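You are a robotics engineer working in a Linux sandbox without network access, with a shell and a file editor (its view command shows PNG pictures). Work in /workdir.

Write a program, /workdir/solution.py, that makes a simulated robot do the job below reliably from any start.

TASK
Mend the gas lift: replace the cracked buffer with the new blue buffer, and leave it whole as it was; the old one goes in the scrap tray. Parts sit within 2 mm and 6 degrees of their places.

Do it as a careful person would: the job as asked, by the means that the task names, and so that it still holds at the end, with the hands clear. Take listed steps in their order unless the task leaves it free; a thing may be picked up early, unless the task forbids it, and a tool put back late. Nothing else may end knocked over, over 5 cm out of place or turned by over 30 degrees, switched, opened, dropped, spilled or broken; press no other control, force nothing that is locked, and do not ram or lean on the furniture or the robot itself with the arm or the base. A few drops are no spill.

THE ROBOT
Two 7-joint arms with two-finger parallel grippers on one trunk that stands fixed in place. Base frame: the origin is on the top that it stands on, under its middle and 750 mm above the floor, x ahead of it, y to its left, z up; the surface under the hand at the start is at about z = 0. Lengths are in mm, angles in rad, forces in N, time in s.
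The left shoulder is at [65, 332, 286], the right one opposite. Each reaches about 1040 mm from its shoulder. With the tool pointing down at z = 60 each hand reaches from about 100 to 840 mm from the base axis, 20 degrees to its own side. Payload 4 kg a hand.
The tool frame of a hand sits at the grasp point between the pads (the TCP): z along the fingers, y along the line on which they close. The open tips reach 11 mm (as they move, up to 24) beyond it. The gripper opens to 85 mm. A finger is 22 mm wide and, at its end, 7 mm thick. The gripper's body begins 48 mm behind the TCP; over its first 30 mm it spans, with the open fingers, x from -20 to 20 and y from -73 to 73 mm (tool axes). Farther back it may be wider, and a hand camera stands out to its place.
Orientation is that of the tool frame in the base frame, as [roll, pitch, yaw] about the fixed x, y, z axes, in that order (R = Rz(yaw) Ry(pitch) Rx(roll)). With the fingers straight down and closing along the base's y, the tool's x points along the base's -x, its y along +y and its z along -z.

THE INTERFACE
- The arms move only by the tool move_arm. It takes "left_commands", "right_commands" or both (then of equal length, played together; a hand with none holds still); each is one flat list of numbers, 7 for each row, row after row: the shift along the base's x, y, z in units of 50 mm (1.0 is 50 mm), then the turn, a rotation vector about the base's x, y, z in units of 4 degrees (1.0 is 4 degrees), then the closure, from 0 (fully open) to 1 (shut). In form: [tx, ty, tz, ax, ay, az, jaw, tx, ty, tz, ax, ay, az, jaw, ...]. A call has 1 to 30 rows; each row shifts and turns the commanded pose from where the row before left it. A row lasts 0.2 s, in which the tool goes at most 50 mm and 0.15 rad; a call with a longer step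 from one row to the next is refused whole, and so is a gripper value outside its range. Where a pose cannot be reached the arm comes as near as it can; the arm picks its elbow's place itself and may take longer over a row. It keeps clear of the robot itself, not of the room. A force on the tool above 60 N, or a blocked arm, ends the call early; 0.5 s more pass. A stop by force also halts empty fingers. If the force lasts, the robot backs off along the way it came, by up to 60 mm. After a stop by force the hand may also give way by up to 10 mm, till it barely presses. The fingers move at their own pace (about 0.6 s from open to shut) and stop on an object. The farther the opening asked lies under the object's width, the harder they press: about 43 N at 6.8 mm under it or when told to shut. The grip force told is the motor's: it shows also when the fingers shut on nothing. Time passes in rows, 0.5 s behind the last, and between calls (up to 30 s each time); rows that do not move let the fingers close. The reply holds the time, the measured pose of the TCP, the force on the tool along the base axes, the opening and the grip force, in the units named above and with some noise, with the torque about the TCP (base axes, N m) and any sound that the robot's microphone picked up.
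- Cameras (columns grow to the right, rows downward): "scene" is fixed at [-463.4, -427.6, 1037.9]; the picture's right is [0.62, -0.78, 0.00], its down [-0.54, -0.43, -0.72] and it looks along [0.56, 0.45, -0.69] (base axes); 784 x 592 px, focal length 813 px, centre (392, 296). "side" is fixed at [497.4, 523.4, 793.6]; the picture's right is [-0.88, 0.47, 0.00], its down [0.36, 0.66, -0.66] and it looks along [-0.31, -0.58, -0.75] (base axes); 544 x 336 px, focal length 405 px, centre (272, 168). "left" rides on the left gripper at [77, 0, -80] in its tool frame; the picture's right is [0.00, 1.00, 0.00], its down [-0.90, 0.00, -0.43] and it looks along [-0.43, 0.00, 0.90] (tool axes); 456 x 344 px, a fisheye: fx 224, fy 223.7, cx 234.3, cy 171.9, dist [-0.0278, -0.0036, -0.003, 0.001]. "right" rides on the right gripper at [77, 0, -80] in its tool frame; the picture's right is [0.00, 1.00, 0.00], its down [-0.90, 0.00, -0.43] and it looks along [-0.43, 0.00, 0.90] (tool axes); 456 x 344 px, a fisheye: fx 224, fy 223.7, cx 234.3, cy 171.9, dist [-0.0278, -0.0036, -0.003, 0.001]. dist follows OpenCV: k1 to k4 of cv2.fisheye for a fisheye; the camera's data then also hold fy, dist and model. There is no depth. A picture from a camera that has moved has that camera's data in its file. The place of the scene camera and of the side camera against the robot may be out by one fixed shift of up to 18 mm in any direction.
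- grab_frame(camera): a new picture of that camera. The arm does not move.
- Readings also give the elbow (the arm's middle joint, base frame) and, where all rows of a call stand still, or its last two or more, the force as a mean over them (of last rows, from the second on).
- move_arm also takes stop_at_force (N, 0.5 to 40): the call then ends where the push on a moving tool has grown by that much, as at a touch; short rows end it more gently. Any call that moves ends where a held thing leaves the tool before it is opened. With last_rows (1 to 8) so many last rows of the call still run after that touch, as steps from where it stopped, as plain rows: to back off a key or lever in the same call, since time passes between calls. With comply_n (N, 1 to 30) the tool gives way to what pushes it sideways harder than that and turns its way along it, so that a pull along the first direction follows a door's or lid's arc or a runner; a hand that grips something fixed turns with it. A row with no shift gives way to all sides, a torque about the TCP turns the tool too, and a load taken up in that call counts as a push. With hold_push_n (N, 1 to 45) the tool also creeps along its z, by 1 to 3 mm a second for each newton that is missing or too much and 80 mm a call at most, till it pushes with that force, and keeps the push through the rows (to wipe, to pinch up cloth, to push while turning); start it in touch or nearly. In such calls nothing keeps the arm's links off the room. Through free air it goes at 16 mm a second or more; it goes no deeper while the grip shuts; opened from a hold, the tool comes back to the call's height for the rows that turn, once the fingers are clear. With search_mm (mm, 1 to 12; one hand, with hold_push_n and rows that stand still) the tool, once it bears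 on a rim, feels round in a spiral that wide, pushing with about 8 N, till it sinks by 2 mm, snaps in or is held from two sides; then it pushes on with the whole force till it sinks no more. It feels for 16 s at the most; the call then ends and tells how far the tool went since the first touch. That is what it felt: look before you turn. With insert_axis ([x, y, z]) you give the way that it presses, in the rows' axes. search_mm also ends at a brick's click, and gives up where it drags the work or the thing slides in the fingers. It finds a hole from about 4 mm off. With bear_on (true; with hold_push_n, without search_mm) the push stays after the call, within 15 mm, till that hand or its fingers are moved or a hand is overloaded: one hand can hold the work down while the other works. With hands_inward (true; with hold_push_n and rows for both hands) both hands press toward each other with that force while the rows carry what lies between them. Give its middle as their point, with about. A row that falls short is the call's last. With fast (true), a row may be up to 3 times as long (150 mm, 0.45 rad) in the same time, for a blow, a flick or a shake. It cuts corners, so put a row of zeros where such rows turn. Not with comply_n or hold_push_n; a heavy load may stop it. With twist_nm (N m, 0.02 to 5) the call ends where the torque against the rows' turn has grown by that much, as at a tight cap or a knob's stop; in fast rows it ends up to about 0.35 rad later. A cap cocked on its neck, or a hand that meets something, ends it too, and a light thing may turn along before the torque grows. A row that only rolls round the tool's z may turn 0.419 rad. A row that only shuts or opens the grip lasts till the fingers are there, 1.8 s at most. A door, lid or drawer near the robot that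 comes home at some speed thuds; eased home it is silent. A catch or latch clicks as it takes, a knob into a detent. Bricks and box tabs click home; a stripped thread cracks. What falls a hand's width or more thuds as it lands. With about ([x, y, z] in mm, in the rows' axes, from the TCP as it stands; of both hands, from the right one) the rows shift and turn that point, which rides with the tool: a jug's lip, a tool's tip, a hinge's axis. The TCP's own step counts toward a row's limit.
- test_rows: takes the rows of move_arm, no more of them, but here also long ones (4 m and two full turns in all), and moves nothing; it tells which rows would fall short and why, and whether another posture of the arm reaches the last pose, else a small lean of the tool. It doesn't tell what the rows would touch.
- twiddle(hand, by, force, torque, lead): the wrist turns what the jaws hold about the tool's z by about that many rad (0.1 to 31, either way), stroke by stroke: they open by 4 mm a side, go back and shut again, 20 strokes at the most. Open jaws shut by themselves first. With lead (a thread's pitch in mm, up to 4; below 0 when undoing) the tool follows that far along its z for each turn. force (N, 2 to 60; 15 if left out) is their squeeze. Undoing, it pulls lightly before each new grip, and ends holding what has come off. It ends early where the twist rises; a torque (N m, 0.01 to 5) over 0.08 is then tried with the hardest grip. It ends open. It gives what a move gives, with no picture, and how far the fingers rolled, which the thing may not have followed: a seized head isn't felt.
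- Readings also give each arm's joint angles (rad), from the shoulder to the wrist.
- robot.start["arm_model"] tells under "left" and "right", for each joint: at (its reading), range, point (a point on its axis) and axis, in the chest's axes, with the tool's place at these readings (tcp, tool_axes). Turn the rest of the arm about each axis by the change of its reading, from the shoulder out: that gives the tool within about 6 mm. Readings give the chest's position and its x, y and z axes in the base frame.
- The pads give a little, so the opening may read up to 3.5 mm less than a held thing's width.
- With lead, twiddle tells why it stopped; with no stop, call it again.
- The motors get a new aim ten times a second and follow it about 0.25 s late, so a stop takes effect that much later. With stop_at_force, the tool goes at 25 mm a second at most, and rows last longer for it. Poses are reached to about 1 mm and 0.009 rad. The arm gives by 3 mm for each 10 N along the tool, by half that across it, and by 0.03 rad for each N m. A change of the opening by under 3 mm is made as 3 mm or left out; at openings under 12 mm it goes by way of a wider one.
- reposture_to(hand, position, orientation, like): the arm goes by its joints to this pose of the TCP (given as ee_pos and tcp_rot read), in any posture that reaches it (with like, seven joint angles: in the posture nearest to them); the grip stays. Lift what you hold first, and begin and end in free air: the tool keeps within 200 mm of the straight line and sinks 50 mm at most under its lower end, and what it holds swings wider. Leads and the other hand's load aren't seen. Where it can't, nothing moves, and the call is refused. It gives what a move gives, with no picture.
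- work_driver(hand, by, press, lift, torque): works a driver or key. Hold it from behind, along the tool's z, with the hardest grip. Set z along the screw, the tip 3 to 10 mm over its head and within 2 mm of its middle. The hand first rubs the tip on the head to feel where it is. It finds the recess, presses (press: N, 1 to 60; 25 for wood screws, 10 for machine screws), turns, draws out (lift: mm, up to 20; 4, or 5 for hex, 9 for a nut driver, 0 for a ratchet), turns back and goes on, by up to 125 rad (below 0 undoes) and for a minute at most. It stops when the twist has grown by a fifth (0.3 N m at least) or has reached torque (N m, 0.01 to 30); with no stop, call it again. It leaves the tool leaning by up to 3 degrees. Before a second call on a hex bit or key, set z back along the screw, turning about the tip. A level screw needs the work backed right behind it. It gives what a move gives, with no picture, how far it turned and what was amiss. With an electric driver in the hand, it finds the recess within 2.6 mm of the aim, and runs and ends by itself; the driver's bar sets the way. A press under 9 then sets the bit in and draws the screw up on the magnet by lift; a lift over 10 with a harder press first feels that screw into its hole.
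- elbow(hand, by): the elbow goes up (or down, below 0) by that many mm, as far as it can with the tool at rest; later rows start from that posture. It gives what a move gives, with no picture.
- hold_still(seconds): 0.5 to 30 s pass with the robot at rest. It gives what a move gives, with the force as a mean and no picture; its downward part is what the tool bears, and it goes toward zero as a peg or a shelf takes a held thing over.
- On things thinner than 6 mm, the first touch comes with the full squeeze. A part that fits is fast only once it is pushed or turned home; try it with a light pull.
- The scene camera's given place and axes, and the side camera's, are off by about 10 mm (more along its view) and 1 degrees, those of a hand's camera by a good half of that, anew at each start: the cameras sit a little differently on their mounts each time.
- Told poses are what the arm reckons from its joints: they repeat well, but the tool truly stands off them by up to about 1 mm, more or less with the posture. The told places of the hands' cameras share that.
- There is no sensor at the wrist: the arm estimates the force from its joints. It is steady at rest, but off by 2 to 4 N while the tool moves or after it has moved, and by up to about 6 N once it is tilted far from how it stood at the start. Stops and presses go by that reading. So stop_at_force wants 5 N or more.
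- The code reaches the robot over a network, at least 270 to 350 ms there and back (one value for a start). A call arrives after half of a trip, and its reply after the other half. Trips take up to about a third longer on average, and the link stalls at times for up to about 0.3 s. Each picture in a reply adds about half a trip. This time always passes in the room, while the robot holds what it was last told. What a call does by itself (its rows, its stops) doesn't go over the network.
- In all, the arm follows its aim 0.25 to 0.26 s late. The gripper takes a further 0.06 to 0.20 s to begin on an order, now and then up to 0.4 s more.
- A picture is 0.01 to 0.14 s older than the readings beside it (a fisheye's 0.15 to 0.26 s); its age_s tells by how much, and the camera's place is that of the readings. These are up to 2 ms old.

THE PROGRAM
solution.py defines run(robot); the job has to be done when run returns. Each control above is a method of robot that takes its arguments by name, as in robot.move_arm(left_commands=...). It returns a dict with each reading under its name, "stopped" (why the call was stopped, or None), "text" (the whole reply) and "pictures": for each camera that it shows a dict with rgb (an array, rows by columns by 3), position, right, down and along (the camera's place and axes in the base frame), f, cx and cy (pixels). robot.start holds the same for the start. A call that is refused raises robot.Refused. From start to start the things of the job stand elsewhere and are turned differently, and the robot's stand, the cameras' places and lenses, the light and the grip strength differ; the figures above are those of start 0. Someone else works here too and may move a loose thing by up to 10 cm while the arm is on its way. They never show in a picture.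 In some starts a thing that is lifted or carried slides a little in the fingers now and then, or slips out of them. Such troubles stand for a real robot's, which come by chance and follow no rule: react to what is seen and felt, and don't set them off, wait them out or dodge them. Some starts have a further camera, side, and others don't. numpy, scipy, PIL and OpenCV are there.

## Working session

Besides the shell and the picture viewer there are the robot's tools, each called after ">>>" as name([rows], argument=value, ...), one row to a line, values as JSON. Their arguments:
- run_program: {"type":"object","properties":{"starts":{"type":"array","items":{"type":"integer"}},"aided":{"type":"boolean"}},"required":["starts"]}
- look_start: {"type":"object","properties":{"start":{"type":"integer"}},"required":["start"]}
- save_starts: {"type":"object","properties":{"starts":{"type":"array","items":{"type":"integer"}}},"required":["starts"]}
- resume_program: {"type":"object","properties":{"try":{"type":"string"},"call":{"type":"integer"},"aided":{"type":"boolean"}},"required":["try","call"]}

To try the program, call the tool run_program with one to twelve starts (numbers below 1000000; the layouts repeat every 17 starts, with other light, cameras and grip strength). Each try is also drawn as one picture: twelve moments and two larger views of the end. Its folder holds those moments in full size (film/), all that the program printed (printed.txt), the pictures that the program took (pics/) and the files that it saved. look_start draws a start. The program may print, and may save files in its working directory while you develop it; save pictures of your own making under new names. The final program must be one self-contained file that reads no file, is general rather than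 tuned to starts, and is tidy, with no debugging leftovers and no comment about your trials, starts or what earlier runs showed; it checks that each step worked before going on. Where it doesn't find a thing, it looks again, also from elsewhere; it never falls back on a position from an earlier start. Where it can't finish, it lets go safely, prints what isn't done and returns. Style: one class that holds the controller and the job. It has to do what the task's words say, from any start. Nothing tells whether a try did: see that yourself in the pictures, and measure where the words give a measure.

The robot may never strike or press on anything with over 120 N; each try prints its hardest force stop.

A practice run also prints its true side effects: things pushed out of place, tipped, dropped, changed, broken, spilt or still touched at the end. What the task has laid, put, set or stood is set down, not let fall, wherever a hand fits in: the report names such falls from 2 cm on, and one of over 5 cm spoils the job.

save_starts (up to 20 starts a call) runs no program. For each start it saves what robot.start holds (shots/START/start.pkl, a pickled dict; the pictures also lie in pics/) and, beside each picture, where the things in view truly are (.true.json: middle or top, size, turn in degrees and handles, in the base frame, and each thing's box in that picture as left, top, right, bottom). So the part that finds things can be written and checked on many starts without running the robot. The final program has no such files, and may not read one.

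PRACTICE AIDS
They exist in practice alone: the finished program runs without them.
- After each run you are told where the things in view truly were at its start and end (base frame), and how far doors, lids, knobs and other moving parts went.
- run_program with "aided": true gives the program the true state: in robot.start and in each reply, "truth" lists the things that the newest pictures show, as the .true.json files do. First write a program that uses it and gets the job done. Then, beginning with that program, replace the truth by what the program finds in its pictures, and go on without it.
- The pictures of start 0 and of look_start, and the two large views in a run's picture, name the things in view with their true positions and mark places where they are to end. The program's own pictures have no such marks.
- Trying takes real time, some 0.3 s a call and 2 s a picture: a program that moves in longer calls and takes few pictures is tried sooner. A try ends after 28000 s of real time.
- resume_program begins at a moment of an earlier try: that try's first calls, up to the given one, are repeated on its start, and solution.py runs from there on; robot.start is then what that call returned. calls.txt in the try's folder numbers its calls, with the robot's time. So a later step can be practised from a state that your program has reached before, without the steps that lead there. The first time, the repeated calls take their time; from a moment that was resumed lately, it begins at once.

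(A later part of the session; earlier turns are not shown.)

```bash
cd /workdir; for s in 1 2; do cat runs/020_start$s/log.txt | cut -c1-230; done; echo; grep -v track runs/020_start4/log.txt | tail -22| cut -c1-200; echo; grep -v 'track\|peg \[' runs/020_start12/log.txt | cut -c1-150
```

```text
0 p0 survey stand 0.79 peg board 0.77 scrap tray 0.90
0 p0 arm left 57.21 -31.41
0 p0 fold -2.40 2.40 [-6.97 -480.88 440.00 -2.40 0.00]
7 p0 END
0 p0 survey stand 0.84 peg board 0.81 scrap tray 0.95
0 p0 arm left 14.73 -20.60
0 p0 fold -0.30 0.30 [200.78 -243.78 440.00 -0.30 0.00]
28 p5 calibration 5 0.89 [-4.22 -3.57 -0.77] [0.58 -0.25 8.33] [224.77 287.12 0.75 143.89 80.59 0.78 94.71 100.07 0.15 0.43]
28 p5 track stand [0.18 -0.25 -0.00] 0.80
28 p5 rod offset [0.01 0.61]
28 p5 END

111 p13 down True 0.10 -6.90 [-0.2, 0.9, -0.2]
115 p14 sight top washer [0.40 0.20] 0.35
115 p14 sites [289.44 -426.80 349.44 -486.80 289.44 -286.80] 0.84
115 p14 plan tube 0.00 [389.61 -167.10 192.00 1.20 0.00] [289.44 -426.80 127.00 1.20 0.00]
122 p15 sight tube [0.20 0.00] 0.65
137 p15 grip tube 48.80 [1.4, 0.9, 0.2] [-0.05 0.31 0.90]
140 p16 glint 77.98
172 p17 glint 26.47
204 p18 glint 23.56
215 p19 in hand tube [-2.30 2.76] 0.17 48.40
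218 p19 down True 9.10 9.10 [-0.3, 1.1, -3.3]
218 p19 MISHAP the tube did not go to its place 48.40 [290.66 -424.81 136.10 1.20 0.00]
223 p21 in hand tube [-3.25 2.17] 0.17 48.40
227 p21 down True 9.10 9.10 [-0.4, 1.9, -2.9]
227 p21 MISHAP the tube did not go to its place 48.40 [292.70 -424.07 136.10 1.20 0.00]
232 p23 in hand tube [-3.98 0.87] 0.19 48.40
236 p23 down True 9.00 9.00 [0.6, 1.2, -2.3]
236 p23 MISHAP the tube did not go to its place 48.40 [291.68 -423.40 136.00 1.20 0.00]
241 p25 in hand tube [-3.25 2.17] 0.17 48.40
245 p25 down True 8.90 8.90 [0.1, 1.2, -3.0]
245 p25 MISHAP the tube did not go to its place 48.40 [291.43 -424.08 135.90 1.20 0.00]
245 p26 END

0 p0 survey stand 0.89 peg board 0.91 scrap tray 0.98
0 p0 arm right -1.20 -156.54
0 p0 fold 0.00 0.00 [183.86 221.20 440.00 0.00 0.00]
36 p7 calibration 7 0.92 [0.27 -0.37 1.16] [12.71 0.93 2.16] [296.84 -301.04 0.87 459.52 -438.63 0.99 100.15 94.26 0.09 0.21]
36 p7 rod offset [-0.05 0.07]
43 p8 spot new buffer [492.85 -526.95] 0.84 0.59
43 p8 sites [430.05 -502.32 379.75 -469.62 537.38 -428.98] 0.00
43 p8 plan cap 0.00 [296.62 -300.79 225.50 0.90 0.00] [430.05 -502.32 35.50 0.90 0.00]
49 p9 sight cap [-0.20 -0.35] 0.49
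56 p9 grip cap 19.90 [1.6, -1.0, 1.0] [0.18 0.28 0.20]
60 p9 TEXT heard: pop
60 p9 lifted [-0.5, -0.3, -1.3] [0.08 0.18 -0.10]
67 p10 in hand cap [-1.62 0.19] 0.29 19.90
71 p10 down True 6.30 6.30 [0.3, -0.2, 1.8]
71 p10 MISHAP the cap did not go to its place 19.90 [430.86 -500.60 41.80 0.90 0.00]
76 p12 in hand cap [-1.62 0.19] 0.29 19.90
81 p12 down True 3.50 3.50 [1.9, -2.0, -0.2]
86 p13 sight cap [1.35 -0.75] 0.54
86 p13 plan top washer 0.00 [296.72 -300.78 216.50 0.90 0.00] [493.14 -387.94 38.50 0.90 0.00]
91 p14 sight top washer [0.00 0.20] 0.62
99 p14 grip top washer 26.00 [1.3, 1.0, 0.7] [0.41 0.04 0.10]
103 p14 lifted [-0.3, -2.2, -2.3] [0.11 0.44 0.00]
110 p15 in hand top washer [0.12 -0.16] 0.34 26.00
116 p15 down True 0.10 -6.90 [1.0, -0.3, 0.0]
120 p16 sight top washer [-0.40 0.00] 0.34
120 p16 sites [236.84 -500.71 356.84 -600.71 296.84 -560.71] 0.78
120 p16 plan tube 0.00 [296.79 -300.64 192.00 0.90 0.00] [236.84 -500.71 127.00 0.90 0.00]
127 p17 sight tube [0.40 -0.05] 0.64
142 p17 grip tube 50.10 [0.2, -0.3, 1.1] [-0.53 -0.29 -0.50]
145 p18 glint 157.61
177 p19 glint 121.34
208 p20 glint 126.20
240 p21 glint 130.80
272 p22 glint 129.86
304 p23 glint 131.89
336 p24 glint 132.39
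368 p25 glint 132.64
400 p26 glint 135.27
430 p27 glint 129.51
461 p28 glint 132.59
492 p29 glint 122.03
523 p30 glint 127.14
554 p31 glint 128.05
585 p32 glint 128.67
617 p33 glint 138.76
649 p34 glint 127.22
679 p35 glint 129.07
711 p36 glint 117.69
743 p37 glint 116.72
773 p38 glint 126.74
805 p39 glint 121.04
837 p40 glint 165.35
869 p41 glint 154.96
900 p42 glint 157.29
932 p43 glint 150.32
964 p44 glint 138.21
995 p45 glint 119.91
1027 p46 glint 119.05
1059 p47 glint 116.12
1091 p48 glint 117.17
1122 p49 glint 136.31
1153 p50 glint 106.83
1183 p51 glint 133.71
1214 p52 glint 152.37
1246 p53 glint 0.42
1256 p54 in hand tube [0.74 -0.37] 0.33 50.10
1261 p54 down True 0.10 0.10 [1.1, -0.5, -3.0]
1266 p55 sight tube [0.20 -0.95] 0.52
1266 p55 plan upper washer 0.00 [296.73 -301.01 208.30 0.90 0.00] [406.57 -410.64 38.30 0.90 0.00]
1271 p56 sight upper washer [-0.20 0.55] 0.37
1279 p56 grip upper washer 26.00 [-1.8, -0.3, 1.5] [-0.27 -0.81 0.50]
1283 p56 lifted [0.7, -0.2, -1.5] [-0.27 -0.71 -0.10]
1290 p57 in hand upper washer [2.11 -0.24] 0.35 26.00
1296 p57 down True 0.20 -6.80 [0.4, -0.2, 0.7]
1301 p58 sight upper washer [-0.20 -0.95] 0.33
1301 p58 sites [362.27 -458.59 542.08 -420.29 406.71 -463.59] 0.00
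1301 p58 plan bearing 0.00 [296.87 -300.79 207.50 0.90 0.00] [362.27 -458.59 34.50 0.90 0.00]
1307 p59 sight bearing [-0.75 0.55] 0.28
1315 p59 grip bearing 22.10 [-1.6, -0.6, 0.9] [0.19 0.18 0.20]
1319 p59 lifted [-0.5, -0.1, -0.8] [0.29 0.18 0.10]
1326 p60 in hand bearing [0.56 -0.07] 0.29 22.10
1332 p60 down True 0.60 0.60 [-1.1, -0.3, 1.2]
1336 p61 sight bearing [0.55 -0.95] 0.45
1336 p61 plan lower washer 0.00 [296.81 -300.98 199.50 0.90 0.00] [441.75 -355.36 37.50 0.90 0.00]
1342 p62 sight lower washer [0.40 0.00] 0.38
1350 p62 grip lower washer 25.50 [-0.3, -0.3, 0.5] [-0.05 -0.54 -0.50]
1354 p62 lifted [0.0, 0.3, -2.2] [-0.25 -0.24 -0.40]
1362 p63 in hand lower washer [1.49 -0.03] 0.36 25.50
1368 p63 down True -0.30 -7.30 [1.6, -0.3, 1.0]
1372 p64 sight lower washer [0.40 -0.40] 0.34
1372 p64 plan cracked buffer 4.26 [292.65 -305.93 192.36 0.90 -0.38] [168.35 -210.23 34.36 3.41 -0.38]
1378 p65 sight cracked buffer [-0.55 -1.30] 0.35
1388 p65 grip cracked buffer 22.10 [0.0, 0.8, 2.2] [0.30 0.56 0.64]
1392 p65 lifted [-0.3, 1.3, 0.0] [0.10 0.36 -0.06]
1402 p66 in hand cracked buffer [-1.06 -0.27] 0.40 22.10
1409 p66 down True 0.44 -25.56 [-1.1, -0.6, 1.2]
1414 p66 plan new buffer 0.00 [491.12 -528.21 37.00 0.90 0.00] [297.00 -300.09 190.00 0.90 0.00]
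1423 p67 sight new buffer [-0.75 0.55] 0.59
1431 p67 grip new buffer 19.30 [0.8, 1.0, 1.8] [0.43 -0.69 0.00]
1435 p67 lifted [-1.0, -0.3, -1.4] [0.73 -0.69 -0.30]
1442 p68 in hand new buffer [1.09 0.16] 0.30 19.30
1442 p68 rod [296.84 -301.56] 0.25 [296.84 -300.81]
1447 p68 down True 44.20 -2.80 [-0.1, 0.3, -1.4]
1453 p68 TEXT the right tool went since the first touch: [-0.3, -0.3, -44.5]
1453 p68 TEXT stopped in row 2 (right hand): it sank and bears again, or is held from two sides; the commanded pose is now the measured one
1453 p68 felt in [0.17 0.53 -0.10] [0.7, -0.2, 2.9] 21.30
1458 p69 sight new buffer [0.00 -0.55] 0.38
1458 p69 plan lower washer 0.00 [441.90 -357.05 37.50 0.90 0.00] [296.79 -300.93 199.50 0.90 0.00]
1464 p70 sight lower washer [0.20 -0.20] 0.38
1471 p70 grip lower washer 25.50 [0.5, 0.2, 1.4] [0.23 -0.20 0.00]
1475 p70 lifted [-0.6, -0.7, -1.8] [0.13 -0.50 -0.10]
1482 p71 in hand lower washer [0.53 -0.03] 0.35 25.50
1482 p71 rod [296.96 -302.55] 0.26 [296.96 -300.85]
1489 p71 down True 0.00 -29.00 [-0.5, 1.8, 0.1]
1495 p72 sight lower washer [0.40 -0.55] 0.36
1495 p72 plan bearing 0.00 [361.14 -460.83 34.50 0.90 0.00] [296.88 -300.65 207.50 0.90 0.00]
1500 p73 sight bearing [0.40 -0.75] 0.45
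1508 p73 grip bearing 22.10 [-0.6, -0.2, 1.1] [0.53 0.56 0.60]
1512 p73 lifted [-0.4, 0.1, -0.1] [0.43 0.46 -0.30]
1518 p74 in hand bearing [0.12 -0.16] 0.30 22.10
1518 p74 rod [296.20 -301.69] 0.26 [296.95 -300.74]
1526 p74 down True 0.40 -26.60 [0.6, 0.2, 1.2]
1531 p75 sight bearing [0.55 0.75] 0.26
1531 p75 plan upper washer 0.00 [405.77 -411.04 38.30 0.90 0.00] [296.88 -300.84 208.30 0.90 0.00]
1537 p76 sight upper washer [-0.20 -0.75] 0.35
1544 p76 grip upper washer 26.00 [0.9, -0.6, 0.9] [0.38 0.77 -0.20]
1548 p76 lifted [-0.1, 1.1, -0.5] [0.48 0.67 0.50]
1555 p77 in hand upper washer [0.12 -0.16] 0.35 26.00
1555 p77 rod [295.94 -301.53] 0.28 [296.89 -300.78]
1562 p77 down True -0.40 -21.40 [-0.8, -0.2, 2.1]
1567 p78 sight upper washer [0.20 -0.20] 0.38
1567 p78 plan tube 0.00 [236.84 -500.71 127.00 0.90 0.00] [296.82 -300.59 192.00 0.90 0.00]
1572 p79 sight tube [0.20 -0.95] 0.54
1579 p79 grip tube 50.10 [-0.7, -0.2, 0.5] [0.36 0.56 0.00]
1583 p79 lifted [-0.5, -0.2, -4.9] [0.46 0.46 0.10]
1590 p80 in hand tube [0.50 -0.31] 0.40 50.10
1590 p80 rod [295.12 -303.30] 0.05 [296.62 -301.25]
1602 p80 down True 11.50 -7.50 [1.4, 1.6, -3.5]
1609 p80 TEXT the right tool went since the first touch: [-0.1, 1.1, 0.3]
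1609 p80 TEXT stopped in row 2 (right hand): it sank and bears again, or is held from two sides; the commanded pose is now the measured one
1609 p80 felt in [0.28 1.87 0.00] [-0.3, -0.6, -1.8] 50.10
1616 p81 sight tube [0.00 0.55] 0.65
1616 p81 plan top washer 0.00 [491.45 -389.29 38.50 0.90 0.00] [296.51 -300.95 216.50 0.90 0.00]
1622 p82 sight top washer [-0.95 0.00] 0.37
1630 p82 grip top washer 26.00 [0.2, 0.4, 0.4] [0.29 0.66 0.30]
1634 p82 lifted [-0.8, 0.4, -0.4] [0.79 -0.14 0.10]
1640 p83 in hand top washer [0.12 -0.16] 0.35 26.00
1640 p83 rod [296.78 -301.38] 0.59 [296.98 -300.83]
1647 p83 down True -0.20 -13.20 [0.0, 0.2, 0.8]
1652 p84 sight top washer [0.35 0.00] 0.61
1652 p84 plan cap 0.00 [429.46 -504.41 35.50 0.90 0.00] [297.02 -300.84 225.50 0.90 0.00]
1658 p85 sight cap [0.95 -0.55] 0.55
1666 p85 grip cap 19.60 [0.1, 1.7, 0.6] [0.14 0.11 -0.20]
1670 p85 lifted [-0.2, 2.2, -2.2] [0.34 0.11 0.20]
1677 p86 in hand cap [-6.26 0.33] 0.29 19.60
1677 p86 rod [295.48 -302.36] 0.21 [296.78 -301.06]
1683 p86 down True 0.90 -9.10 [1.2, 1.4, -0.6]
1691 p86 TEXT the right tool went since the first touch: [0.0, 0.1, -4.7]
1691 p86 TEXT heard: snap
1691 p86 TEXT stopped in row 2 (right hand): it sank and bears again, or is held from two sides; the commanded pose is now the measured one
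1691 p86 felt in [-0.18 -0.01 -3.90] [-0.1, 0.7, 0.7] 19.30
1691 p86 MISHAP the cap did not go to its place 19.30 [300.40 -296.10 221.60 0.90 0.00]
1694 p87 TEXT heard: pop
1696 p88 in hand cap [-3.62 -0.26] 0.35 19.30
1696 p88 rod [292.97 -297.89] 0.14 [296.77 -301.09]
1701 p88 down True 5.10 -4.90 [0.9, -0.1, 2.6]
1705 p88 TEXT the right tool went since the first touch: [0.5, 1.2, -8.4]
1705 p88 TEXT heard: snap
1705 p88 TEXT stopped in row 2 (right hand): it sank and bears again, or is held from two sides; the commanded pose is now the measured one
1705 p88 felt in [1.61 2.25 -4.00] [0.4, -0.2, 1.2] 19.30
1705 p88 MISHAP the cap did not go to its place 19.30 [300.50 -295.90 221.50 0.90 0.00]
1707 p89 TEXT heard: pop
1709 p90 in hand cap [-3.62 -0.26] 0.35 19.30
1709 p90 rod [296.78 -301.84] 0.26 [296.73 -300.89]
1714 p90 down True 6.00 -4.00 [0.9, 0.8, 1.6]
1718 p90 TEXT the right tool went since the first touch: [2.1, 2.0, -8.9]
1718 p90 TEXT stopped in row 2 (right hand): it sank and bears again, or is held from two sides; the commanded pose is now the measured one
1718 p90 felt in [1.74 2.05 -2.90] [-0.4, 1.2, 3.2] 19.30
1722 p91 sight cap [0.20 0.00] 0.50
1725 p91 END
```

```bash
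cd /workdir && wc -l core.py && sed -n 1,330p core.py
```

```text
850 core.py
"""Mend a gas lift: strip it, swap its cracked buffer for the blue one and build it up again.

One arm does the job. A pose is (x, y, z, yaw, lean): fingers down, turned about the vertical and
leaning about the line on which they close. Lengths are in mm, angles in rad, forces in N.
"""
from types import SimpleNamespace

import cv2
import numpy as np
from scipy.optimize import least_squares
from scipy.spatial.transform import Rotation

UP = np.array([0., 0., 1.])
RISE = np.array([0., 0., 1., 0., 0.])

FULL_OPENING = 85.
FINGER = 24.                    # fingertips beyond the tool point
UPPER_ARM, FOREARM = 421., 314.
WRIST = 309.5                   # wrist behind the tool point
REACH = 258., 718.              # easy range of the distance from shoulder to wrist
HAND = np.array([               # spheres round the hand, in the tool frame: x, y, z, radius
    [77, 0, -80, 42], [0, 45, -55, 32], [0, -45, -55, 32], [0, 0, -110, 55], [0, 0, -175, 85]], float)

ROD_TOP = 209.
BOARD_TOP = 9.
PEG_SEAT, PEG_TOP = 18., 25.
TRAY_FLOOR = 4.
HOVER = 28.                     # gap under a part, or under the fingertips, when looking
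CRUISE = 260., 355.             # range of heights for crossing the table

# Radius, bore radius, height, seat on the rod, tool point above the underside, greatest lean.
PARTS = {
    'cap': (10., 0., 14., 199., 26.5, .45),
    'top washer': (13., 5., 2., 196., 20.5, .15),
    'tube': (25., 0., 127., 65., 127., .3),
    'upper washer': (13., 5., 2., 188., 20.3, .15),
    'bearing': (11., 5., 6., 182., 25.5, .15),
    'lower washer': (13., 5., 2., 180., 19.5, .15),
    'cracked buffer': (11., 4.5, 18., 162., 28., .45),
    'new buffer': (11., 4.5, 18., 162., 28., .45),
}
COVERING = 'cap', 'top washer', 'tube', 'upper washer', 'bearing', 'lower washer'

# Ranges of hue, saturation and value.
COLOURS = {
    'yellow': ((35, 58), (.47, 1), (.3, 1)),
    'wood': ((28, 58), (.17, .47), (.45, 1)),
    'red': ((-15, 13), (.42, 1), (.18, 1)),
    'blue': ((200, 240), (.5, 1), (.2, 1)),
    'green': ((80, 170), (.08, .5), (.25, 1)),
}


def heading(angle):
    return np.stack([np.cos(angle), np.sin(angle)], -1)


def spin(angle):
    return np.array([[np.cos(angle), -np.sin(angle)], [np.sin(angle), np.cos(angle)]])


def at_height(xy, z):
    xy = np.asarray(xy, float)
    return np.concatenate([xy, np.broadcast_to(z, xy.shape[:-1])[..., None]], -1)


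def grid(centre, span, step):
    steps = np.arange(-span, span + step / 2, step)
    return np.asarray(centre, float)[:2] + np.stack(np.meshgrid(steps, steps, indexing='ij'), -1)


def tool_axes(pose):
    return Rotation.from_euler('ZY', pose[3:5]).as_matrix() * [-1, 1, -1]


def as_view(picture):
    return SimpleNamespace(
        rgb=picture['rgb'], eye=np.array(picture['position'], float),
        axes=np.array([picture[axis] for axis in ('right', 'down', 'along')], float).T,
        focal=np.array([picture['f'], picture.get('fy', picture['f'])]),
        middle=np.array([picture['cx'], picture['cy']]),
        dist=picture['dist'] if picture.get('model') == 'fisheye' else None)


def remounted(view, mount):
    """The view with its camera shifted and turned in its own axes."""
    return SimpleNamespace(**{**vars(view), 'eye': view.eye + view.axes @ mount[:3],
                              'axes': view.axes @ Rotation.from_rotvec(mount[3:6]).as_matrix()})


def project(view, points):
    local = (points - view.eye) @ view.axes
    radius = np.hypot(local[..., 0], local[..., 1]) + 1e-9
    angle = np.minimum(np.arctan2(radius, local[..., 2]), 1.4)
    spread = np.tan(angle) if view.dist is None else angle * np.polyval([*view.dist[::-1], 1], angle ** 2)
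    return view.middle + view.focal * local[..., :2] * (spread / radius)[..., None]


def sample(image, pixels, how=cv2.INTER_CUBIC):
    pixels = pixels.astype(np.float32)
    return cv2.remap(image, pixels[..., 0], pixels[..., 1], how)


def coloured(view, colour):
    smooth = cv2.GaussianBlur(view.rgb.astype(np.float32) / 255, (0, 0), .7)
    hsv = cv2.cvtColor(smooth, cv2.COLOR_RGB2HSV)
    hsv[..., 0] = (hsv[..., 0] + 60) % 360 - 60
    low, high = np.array(COLOURS[colour]).T
    return ((hsv >= low) & (hsv <= high)).all(-1).astype(np.float32)


def tinted(view, weights):
    return cv2.GaussianBlur(view.rgb.astype(np.float32) @ np.float32(weights), (0, 0), .6)


def colour_map(views, colour, points):
    """For each point, the share of the views that see it in this colour."""
    votes = seen = 0
    for view in views:
        pixels = project(view, points)
        votes = votes + sample(coloured(view, colour), pixels, cv2.INTER_LINEAR)
        seen = seen + sample(np.float32(view.rgb.max(-1) > 45), pixels, cv2.INTER_LINEAR)
    return np.float32(votes / np.maximum(seen, 1))


def find_square(views, thing):
    """Rough (x, y, turn) of a flat square of one colour anywhere on the table, and a score up to 1."""
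    cells = grid((350, 0), 760, 4)
    shares = colour_map(views, thing.colour, at_height(cells, thing.top))
    best = -1, None
    for turn in np.radians(np.arange(0, 90, 5)):
        beyond = abs(grid((0, 0), 180, 4) @ spin(turn)).max(-1) - thing.half.mean()
        inside, around = beyond < -4, (beyond > 6) & (beyond < 26)
        kernel = np.float32(inside / inside.sum() - around / around.sum())
        scores = cv2.filter2D(shares, -1, kernel, borderType=cv2.BORDER_CONSTANT)
        if scores.max() > best[0]:
            best = scores.max(), np.r_[cells.reshape(-1, 2)[scores.argmax()], turn]
    return best[1], best[0]


def traced(view, points, outward):
    """Pixels of points on level rims, and the rims' outward normals in the picture."""
    pixels, ahead = project(view, np.array([points, points + .1 * np.cross(UP, outward)]))
    normals = (ahead - pixels)[..., ::-1] * [-1, 1]
    return pixels, normals / np.linalg.norm(normals, axis=-1, keepdims=True)


def silhouette(view, rim, outward, bottom, top):
    facing = ((view.eye[:2] - rim) * outward).sum(1) > 0
    return traced(view, at_height(rim, np.where(facing, bottom, top)), at_height(outward, 0))


def slab_outline(view, pose, half, top):
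    sides = np.repeat(heading(np.arange(4) * np.pi / 2), 24, 0)
    along = np.tile(np.linspace(-.92, .92, 24), 4)[:, None] * sides @ spin(np.pi / 2)
    turn = spin(pose[2]).T
    return silhouette(view, pose[:2] + (sides + along) * half @ turn, sides @ turn, 0, top)


def round_outline(view, xy, radius, bottom, top):
    outward = heading(np.linspace(0, 2 * np.pi, 60, endpoint=False))
    return silhouette(view, xy + radius * outward, outward, bottom, top)


def find_edges(field, pixels, normals, reach):
    """Where the field falls most steeply along each normal, whether clearly so, and whether in view."""
    steps = np.arange(-reach - 1, reach + 1.01, .25)
    profile = sample(field, pixels[:, None] + steps[:, None] * normals[:, None])
    fall = profile[:, :-8] - profile[:, 8:]
    strength = fall.max(1)
    near_peak = abs(np.arange(fall.shape[1]) - fall.argmax(1)[:, None]) <= 6
    weight = np.maximum(fall - .6 * strength[:, None], 0) * near_peak
    offset = weight @ steps[4:-4] / (weight.sum(1) + 1e-9)
    half = np.array(field.shape[::-1]) / 2
    in_view = (abs(pixels - half) < half - 5).all(1) & (np.linalg.norm(pixels - half, axis=1) < .92 * half[0])
    clear = strength > max(12, .4 * np.percentile(strength, 80))
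    return pixels + offset[:, None] * normals, clear & in_view, in_view


def fit_outlines(fields, outlines, guess, spread, reaches):
    """Parameters that lay outlines(parameters) on the fields' edges, and the share of points that fit."""
    guess, spread = np.array(guess, float), np.array(spread, float)
    step = np.zeros(len(guess))
    for reach in reaches:
        lines = outlines(guess + step * spread)
        found = [find_edges(field, *line, reach) for field, line in zip(fields, lines)]
        targets, clear, in_view = (np.concatenate(column) for column in zip(*found))
        normals = np.concatenate([line[1] for line in lines])

        def misses(trial):
            pixels = np.concatenate([line[0] for line in outlines(guess + trial * spread)])
            return np.r_[((pixels - targets) * normals).sum(1)[clear], .3 * trial]

        result = least_squares(misses, step, loss='cauchy', f_scale=max(.4, reach / 8), max_nfev=12)
        step = result.x
    fitting = (abs(result.fun[:clear.sum()]) < 1).sum()
    return guess + step * spread, fitting / max(in_view.sum(), len(in_view) / 2)


def rim_scores(view, centres, rims):
    """How well edges in the picture follow level circles (radius, height, all round?) about each centre."""
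    image = cv2.GaussianBlur(view.rgb.astype(np.float32), (0, 0), .5)
    middle = centres.mean(0)
    points, outward = [], []
    for radius, height, all_round in rims:
        ways = at_height(heading(np.linspace(0, 2 * np.pi, 48 if radius > 6 else 24, endpoint=False)), 0)
        ways = ways[all_round | (ways @ (view.eye - middle) > radius)]
        points.append(radius * ways + height * UP)
        outward.append(ways)
    points = np.concatenate(points)
    normals = traced(view, middle + points, np.concatenate(outward))[1]
    pixels = project(view, centres[:, None] + points)
    across, along = (np.linalg.norm(sample(image, pixels + way) - sample(image, pixels - way), axis=-1)
                     for way in (.7 * normals, .7 * normals[:, ::-1] * [-1, 1]))
    return ((across - along) / (across + along + 20)).mean(1)


def match_rims(view, xy, z, rims, span):
    """The best place within span of xy for a round thing whose underside is at z, and its score."""
    for reach, step in ((span, .75), (.8, .2)):
        centres = at_height(grid(xy, reach, step).reshape(-1, 2), z)
        scores = rim_scores(view, centres, rims)
        xy = centres[scores.argmax(), :2]
    return xy, scores.max()


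class GasLiftRepair:
    """Drives one arm and its camera through the repair. A step that can't be done raises RuntimeError."""

    def __init__(self, robot):
        self.robot = robot
        self.reading = robot.start
        self.hand = None
        self.aim = None
        self.opening = FULL_OPENING
        self.mount = np.zeros(6)
        self.held = None
        self.views = []
        self.pegs = []
        self.jaw_middles = [0.]
        self.stand = self.slab('stand', 'yellow', (1, 0, -1), (70, 70), 10.)
        self.board = self.slab('peg board', 'wood', (1, -.7, -.3), (97.5, 97.5), BOARD_TOP)
        self.tray = self.slab('scrap tray', 'red', (1, -1, 0), (55, 55), 20.)
        self.rod_offset = np.zeros(2)
        self.parts = {name: self.part(name, *sizes) for name, sizes in PARTS.items()}

    @staticmethod
    def slab(name, colour, tint, half, top):
        return SimpleNamespace(name=name, colour=colour, tint=tint, half=np.array(half, float), top=top, pose=None)

    @staticmethod
    def part(name, radius, bore, height, seat, hang, lean):
        underside, face = (2., 4.) if name == 'bearing' else (0., height)
        rims = [(radius, face, True)]
        if name != 'tube':
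            rims.append((radius, underside, False))
        if bore:
            rims.append((bore, face, True))
        return SimpleNamespace(name=name, radius=radius, height=height, seat=seat, hang=hang, lean=lean,
                               rims=rims, site=None)

    @staticmethod
    def site(base, xy, z, pin=None):
        """A place for a part's underside. It rides on base, or lies on the table; pin is a top to clear."""
        spot = np.array(xy, float) if base is None else (xy - base.pose[:2]) @ spin(base.pose[2])
        return SimpleNamespace(base=base, spot=spot, z=z, pin=pin)

    @staticmethod
    def where(site):
        return site.spot if site.base is None else site.base.pose[:2] + spin(site.base.pose[2]) @ site.spot

    def on_rod(self, part):
        return self.site(self.stand, self.stand.pose[:2] + self.rod_offset, part.seat, ROD_TOP)

    # The arm

    def read(self, name):
        return self.reading[f'{self.hand}_{name}']

    def use_arm(self, hand):
        self.hand = hand
        start, joints = self.robot.start, self.read('joint angles')
        axes = Rotation.from_euler('xyz', self.read('tcp_rot')).as_matrix()
        self.aim = np.r_[self.read('ee_pos'), np.arctan2(-axes[0, 1], axes[1, 1]), 0.]
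        self.axes = axes
        self.opening = FULL_OPENING
        self.shoulder = self.shoulder_of(hand)
        away = self.aim[:2] - self.shoulder[:2]
        turned = self.aim[3] - np.arctan2(away[1], away[0]) - joints[6]
        self.untwisted = np.pi + 2 * np.pi * np.round((turned - np.pi) / (2 * np.pi))
        view = as_view(start['pictures'][hand])
        self.tool_in_camera = (start[f'{hand}_ee_pos'] - view.eye) @ view.axes

    def shoulder_of(self, hand):
        start = self.robot.start
        point = np.array(start['arm_model'][hand]['point'])
        return start['chest position'] + np.r_[point[0, :2], point[1, 2]] @ np.array(start['chest axes'])

    def rows(self, poses):
        rows, before, axes = [], self.aim, self.axes
        for pose in poses:
            turn = Rotation.from_matrix(tool_axes(pose) @ axes.T).as_rotvec()
            rows.append([*(pose - before)[:3] / 50, *np.degrees(turn) / 4, 1 - self.opening / FULL_OPENING])
            before, axes = pose, tool_axes(pose)
        return rows

    def command(self, rows):
        return {f'{self.hand}_commands': [float(value) for row in rows for value in row]}

    def reachable(self, poses):
        return 'fall short' not in self.robot.test_rows(**self.command(self.rows(poses)))['text']

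    def steps(self, goals, stride, start=None):
        poses = [self.aim if start is None else start]
        for goal in goals:
            change = goal - poses[-1]
            count = int(np.ceil(max(np.linalg.norm(change[:3]) / stride, np.linalg.norm(change[3:]) / .13, 1e-6)))
            poses.extend(np.linspace(poses[-1], goal, count + 1)[1:])
        return poses[1:]

    def play(self, poses, **options):
        """Goes through the poses, one a row. Tells whether the arm was stopped on the way."""
        for first in range(0, len(poses), 30):
            chunk = poses[first:first + 30]
            self.reading = self.robot.move_arm(**self.command(self.rows(chunk)), **options)
            self.dev_text()  #D
            if self.reading['stopped']:
                off = [np.linalg.norm(pose[:3] - self.read('ee_pos')) for pose in chunk]
                self.aim = chunk[np.argmin(off)].copy()
                self.follow_tool()
```

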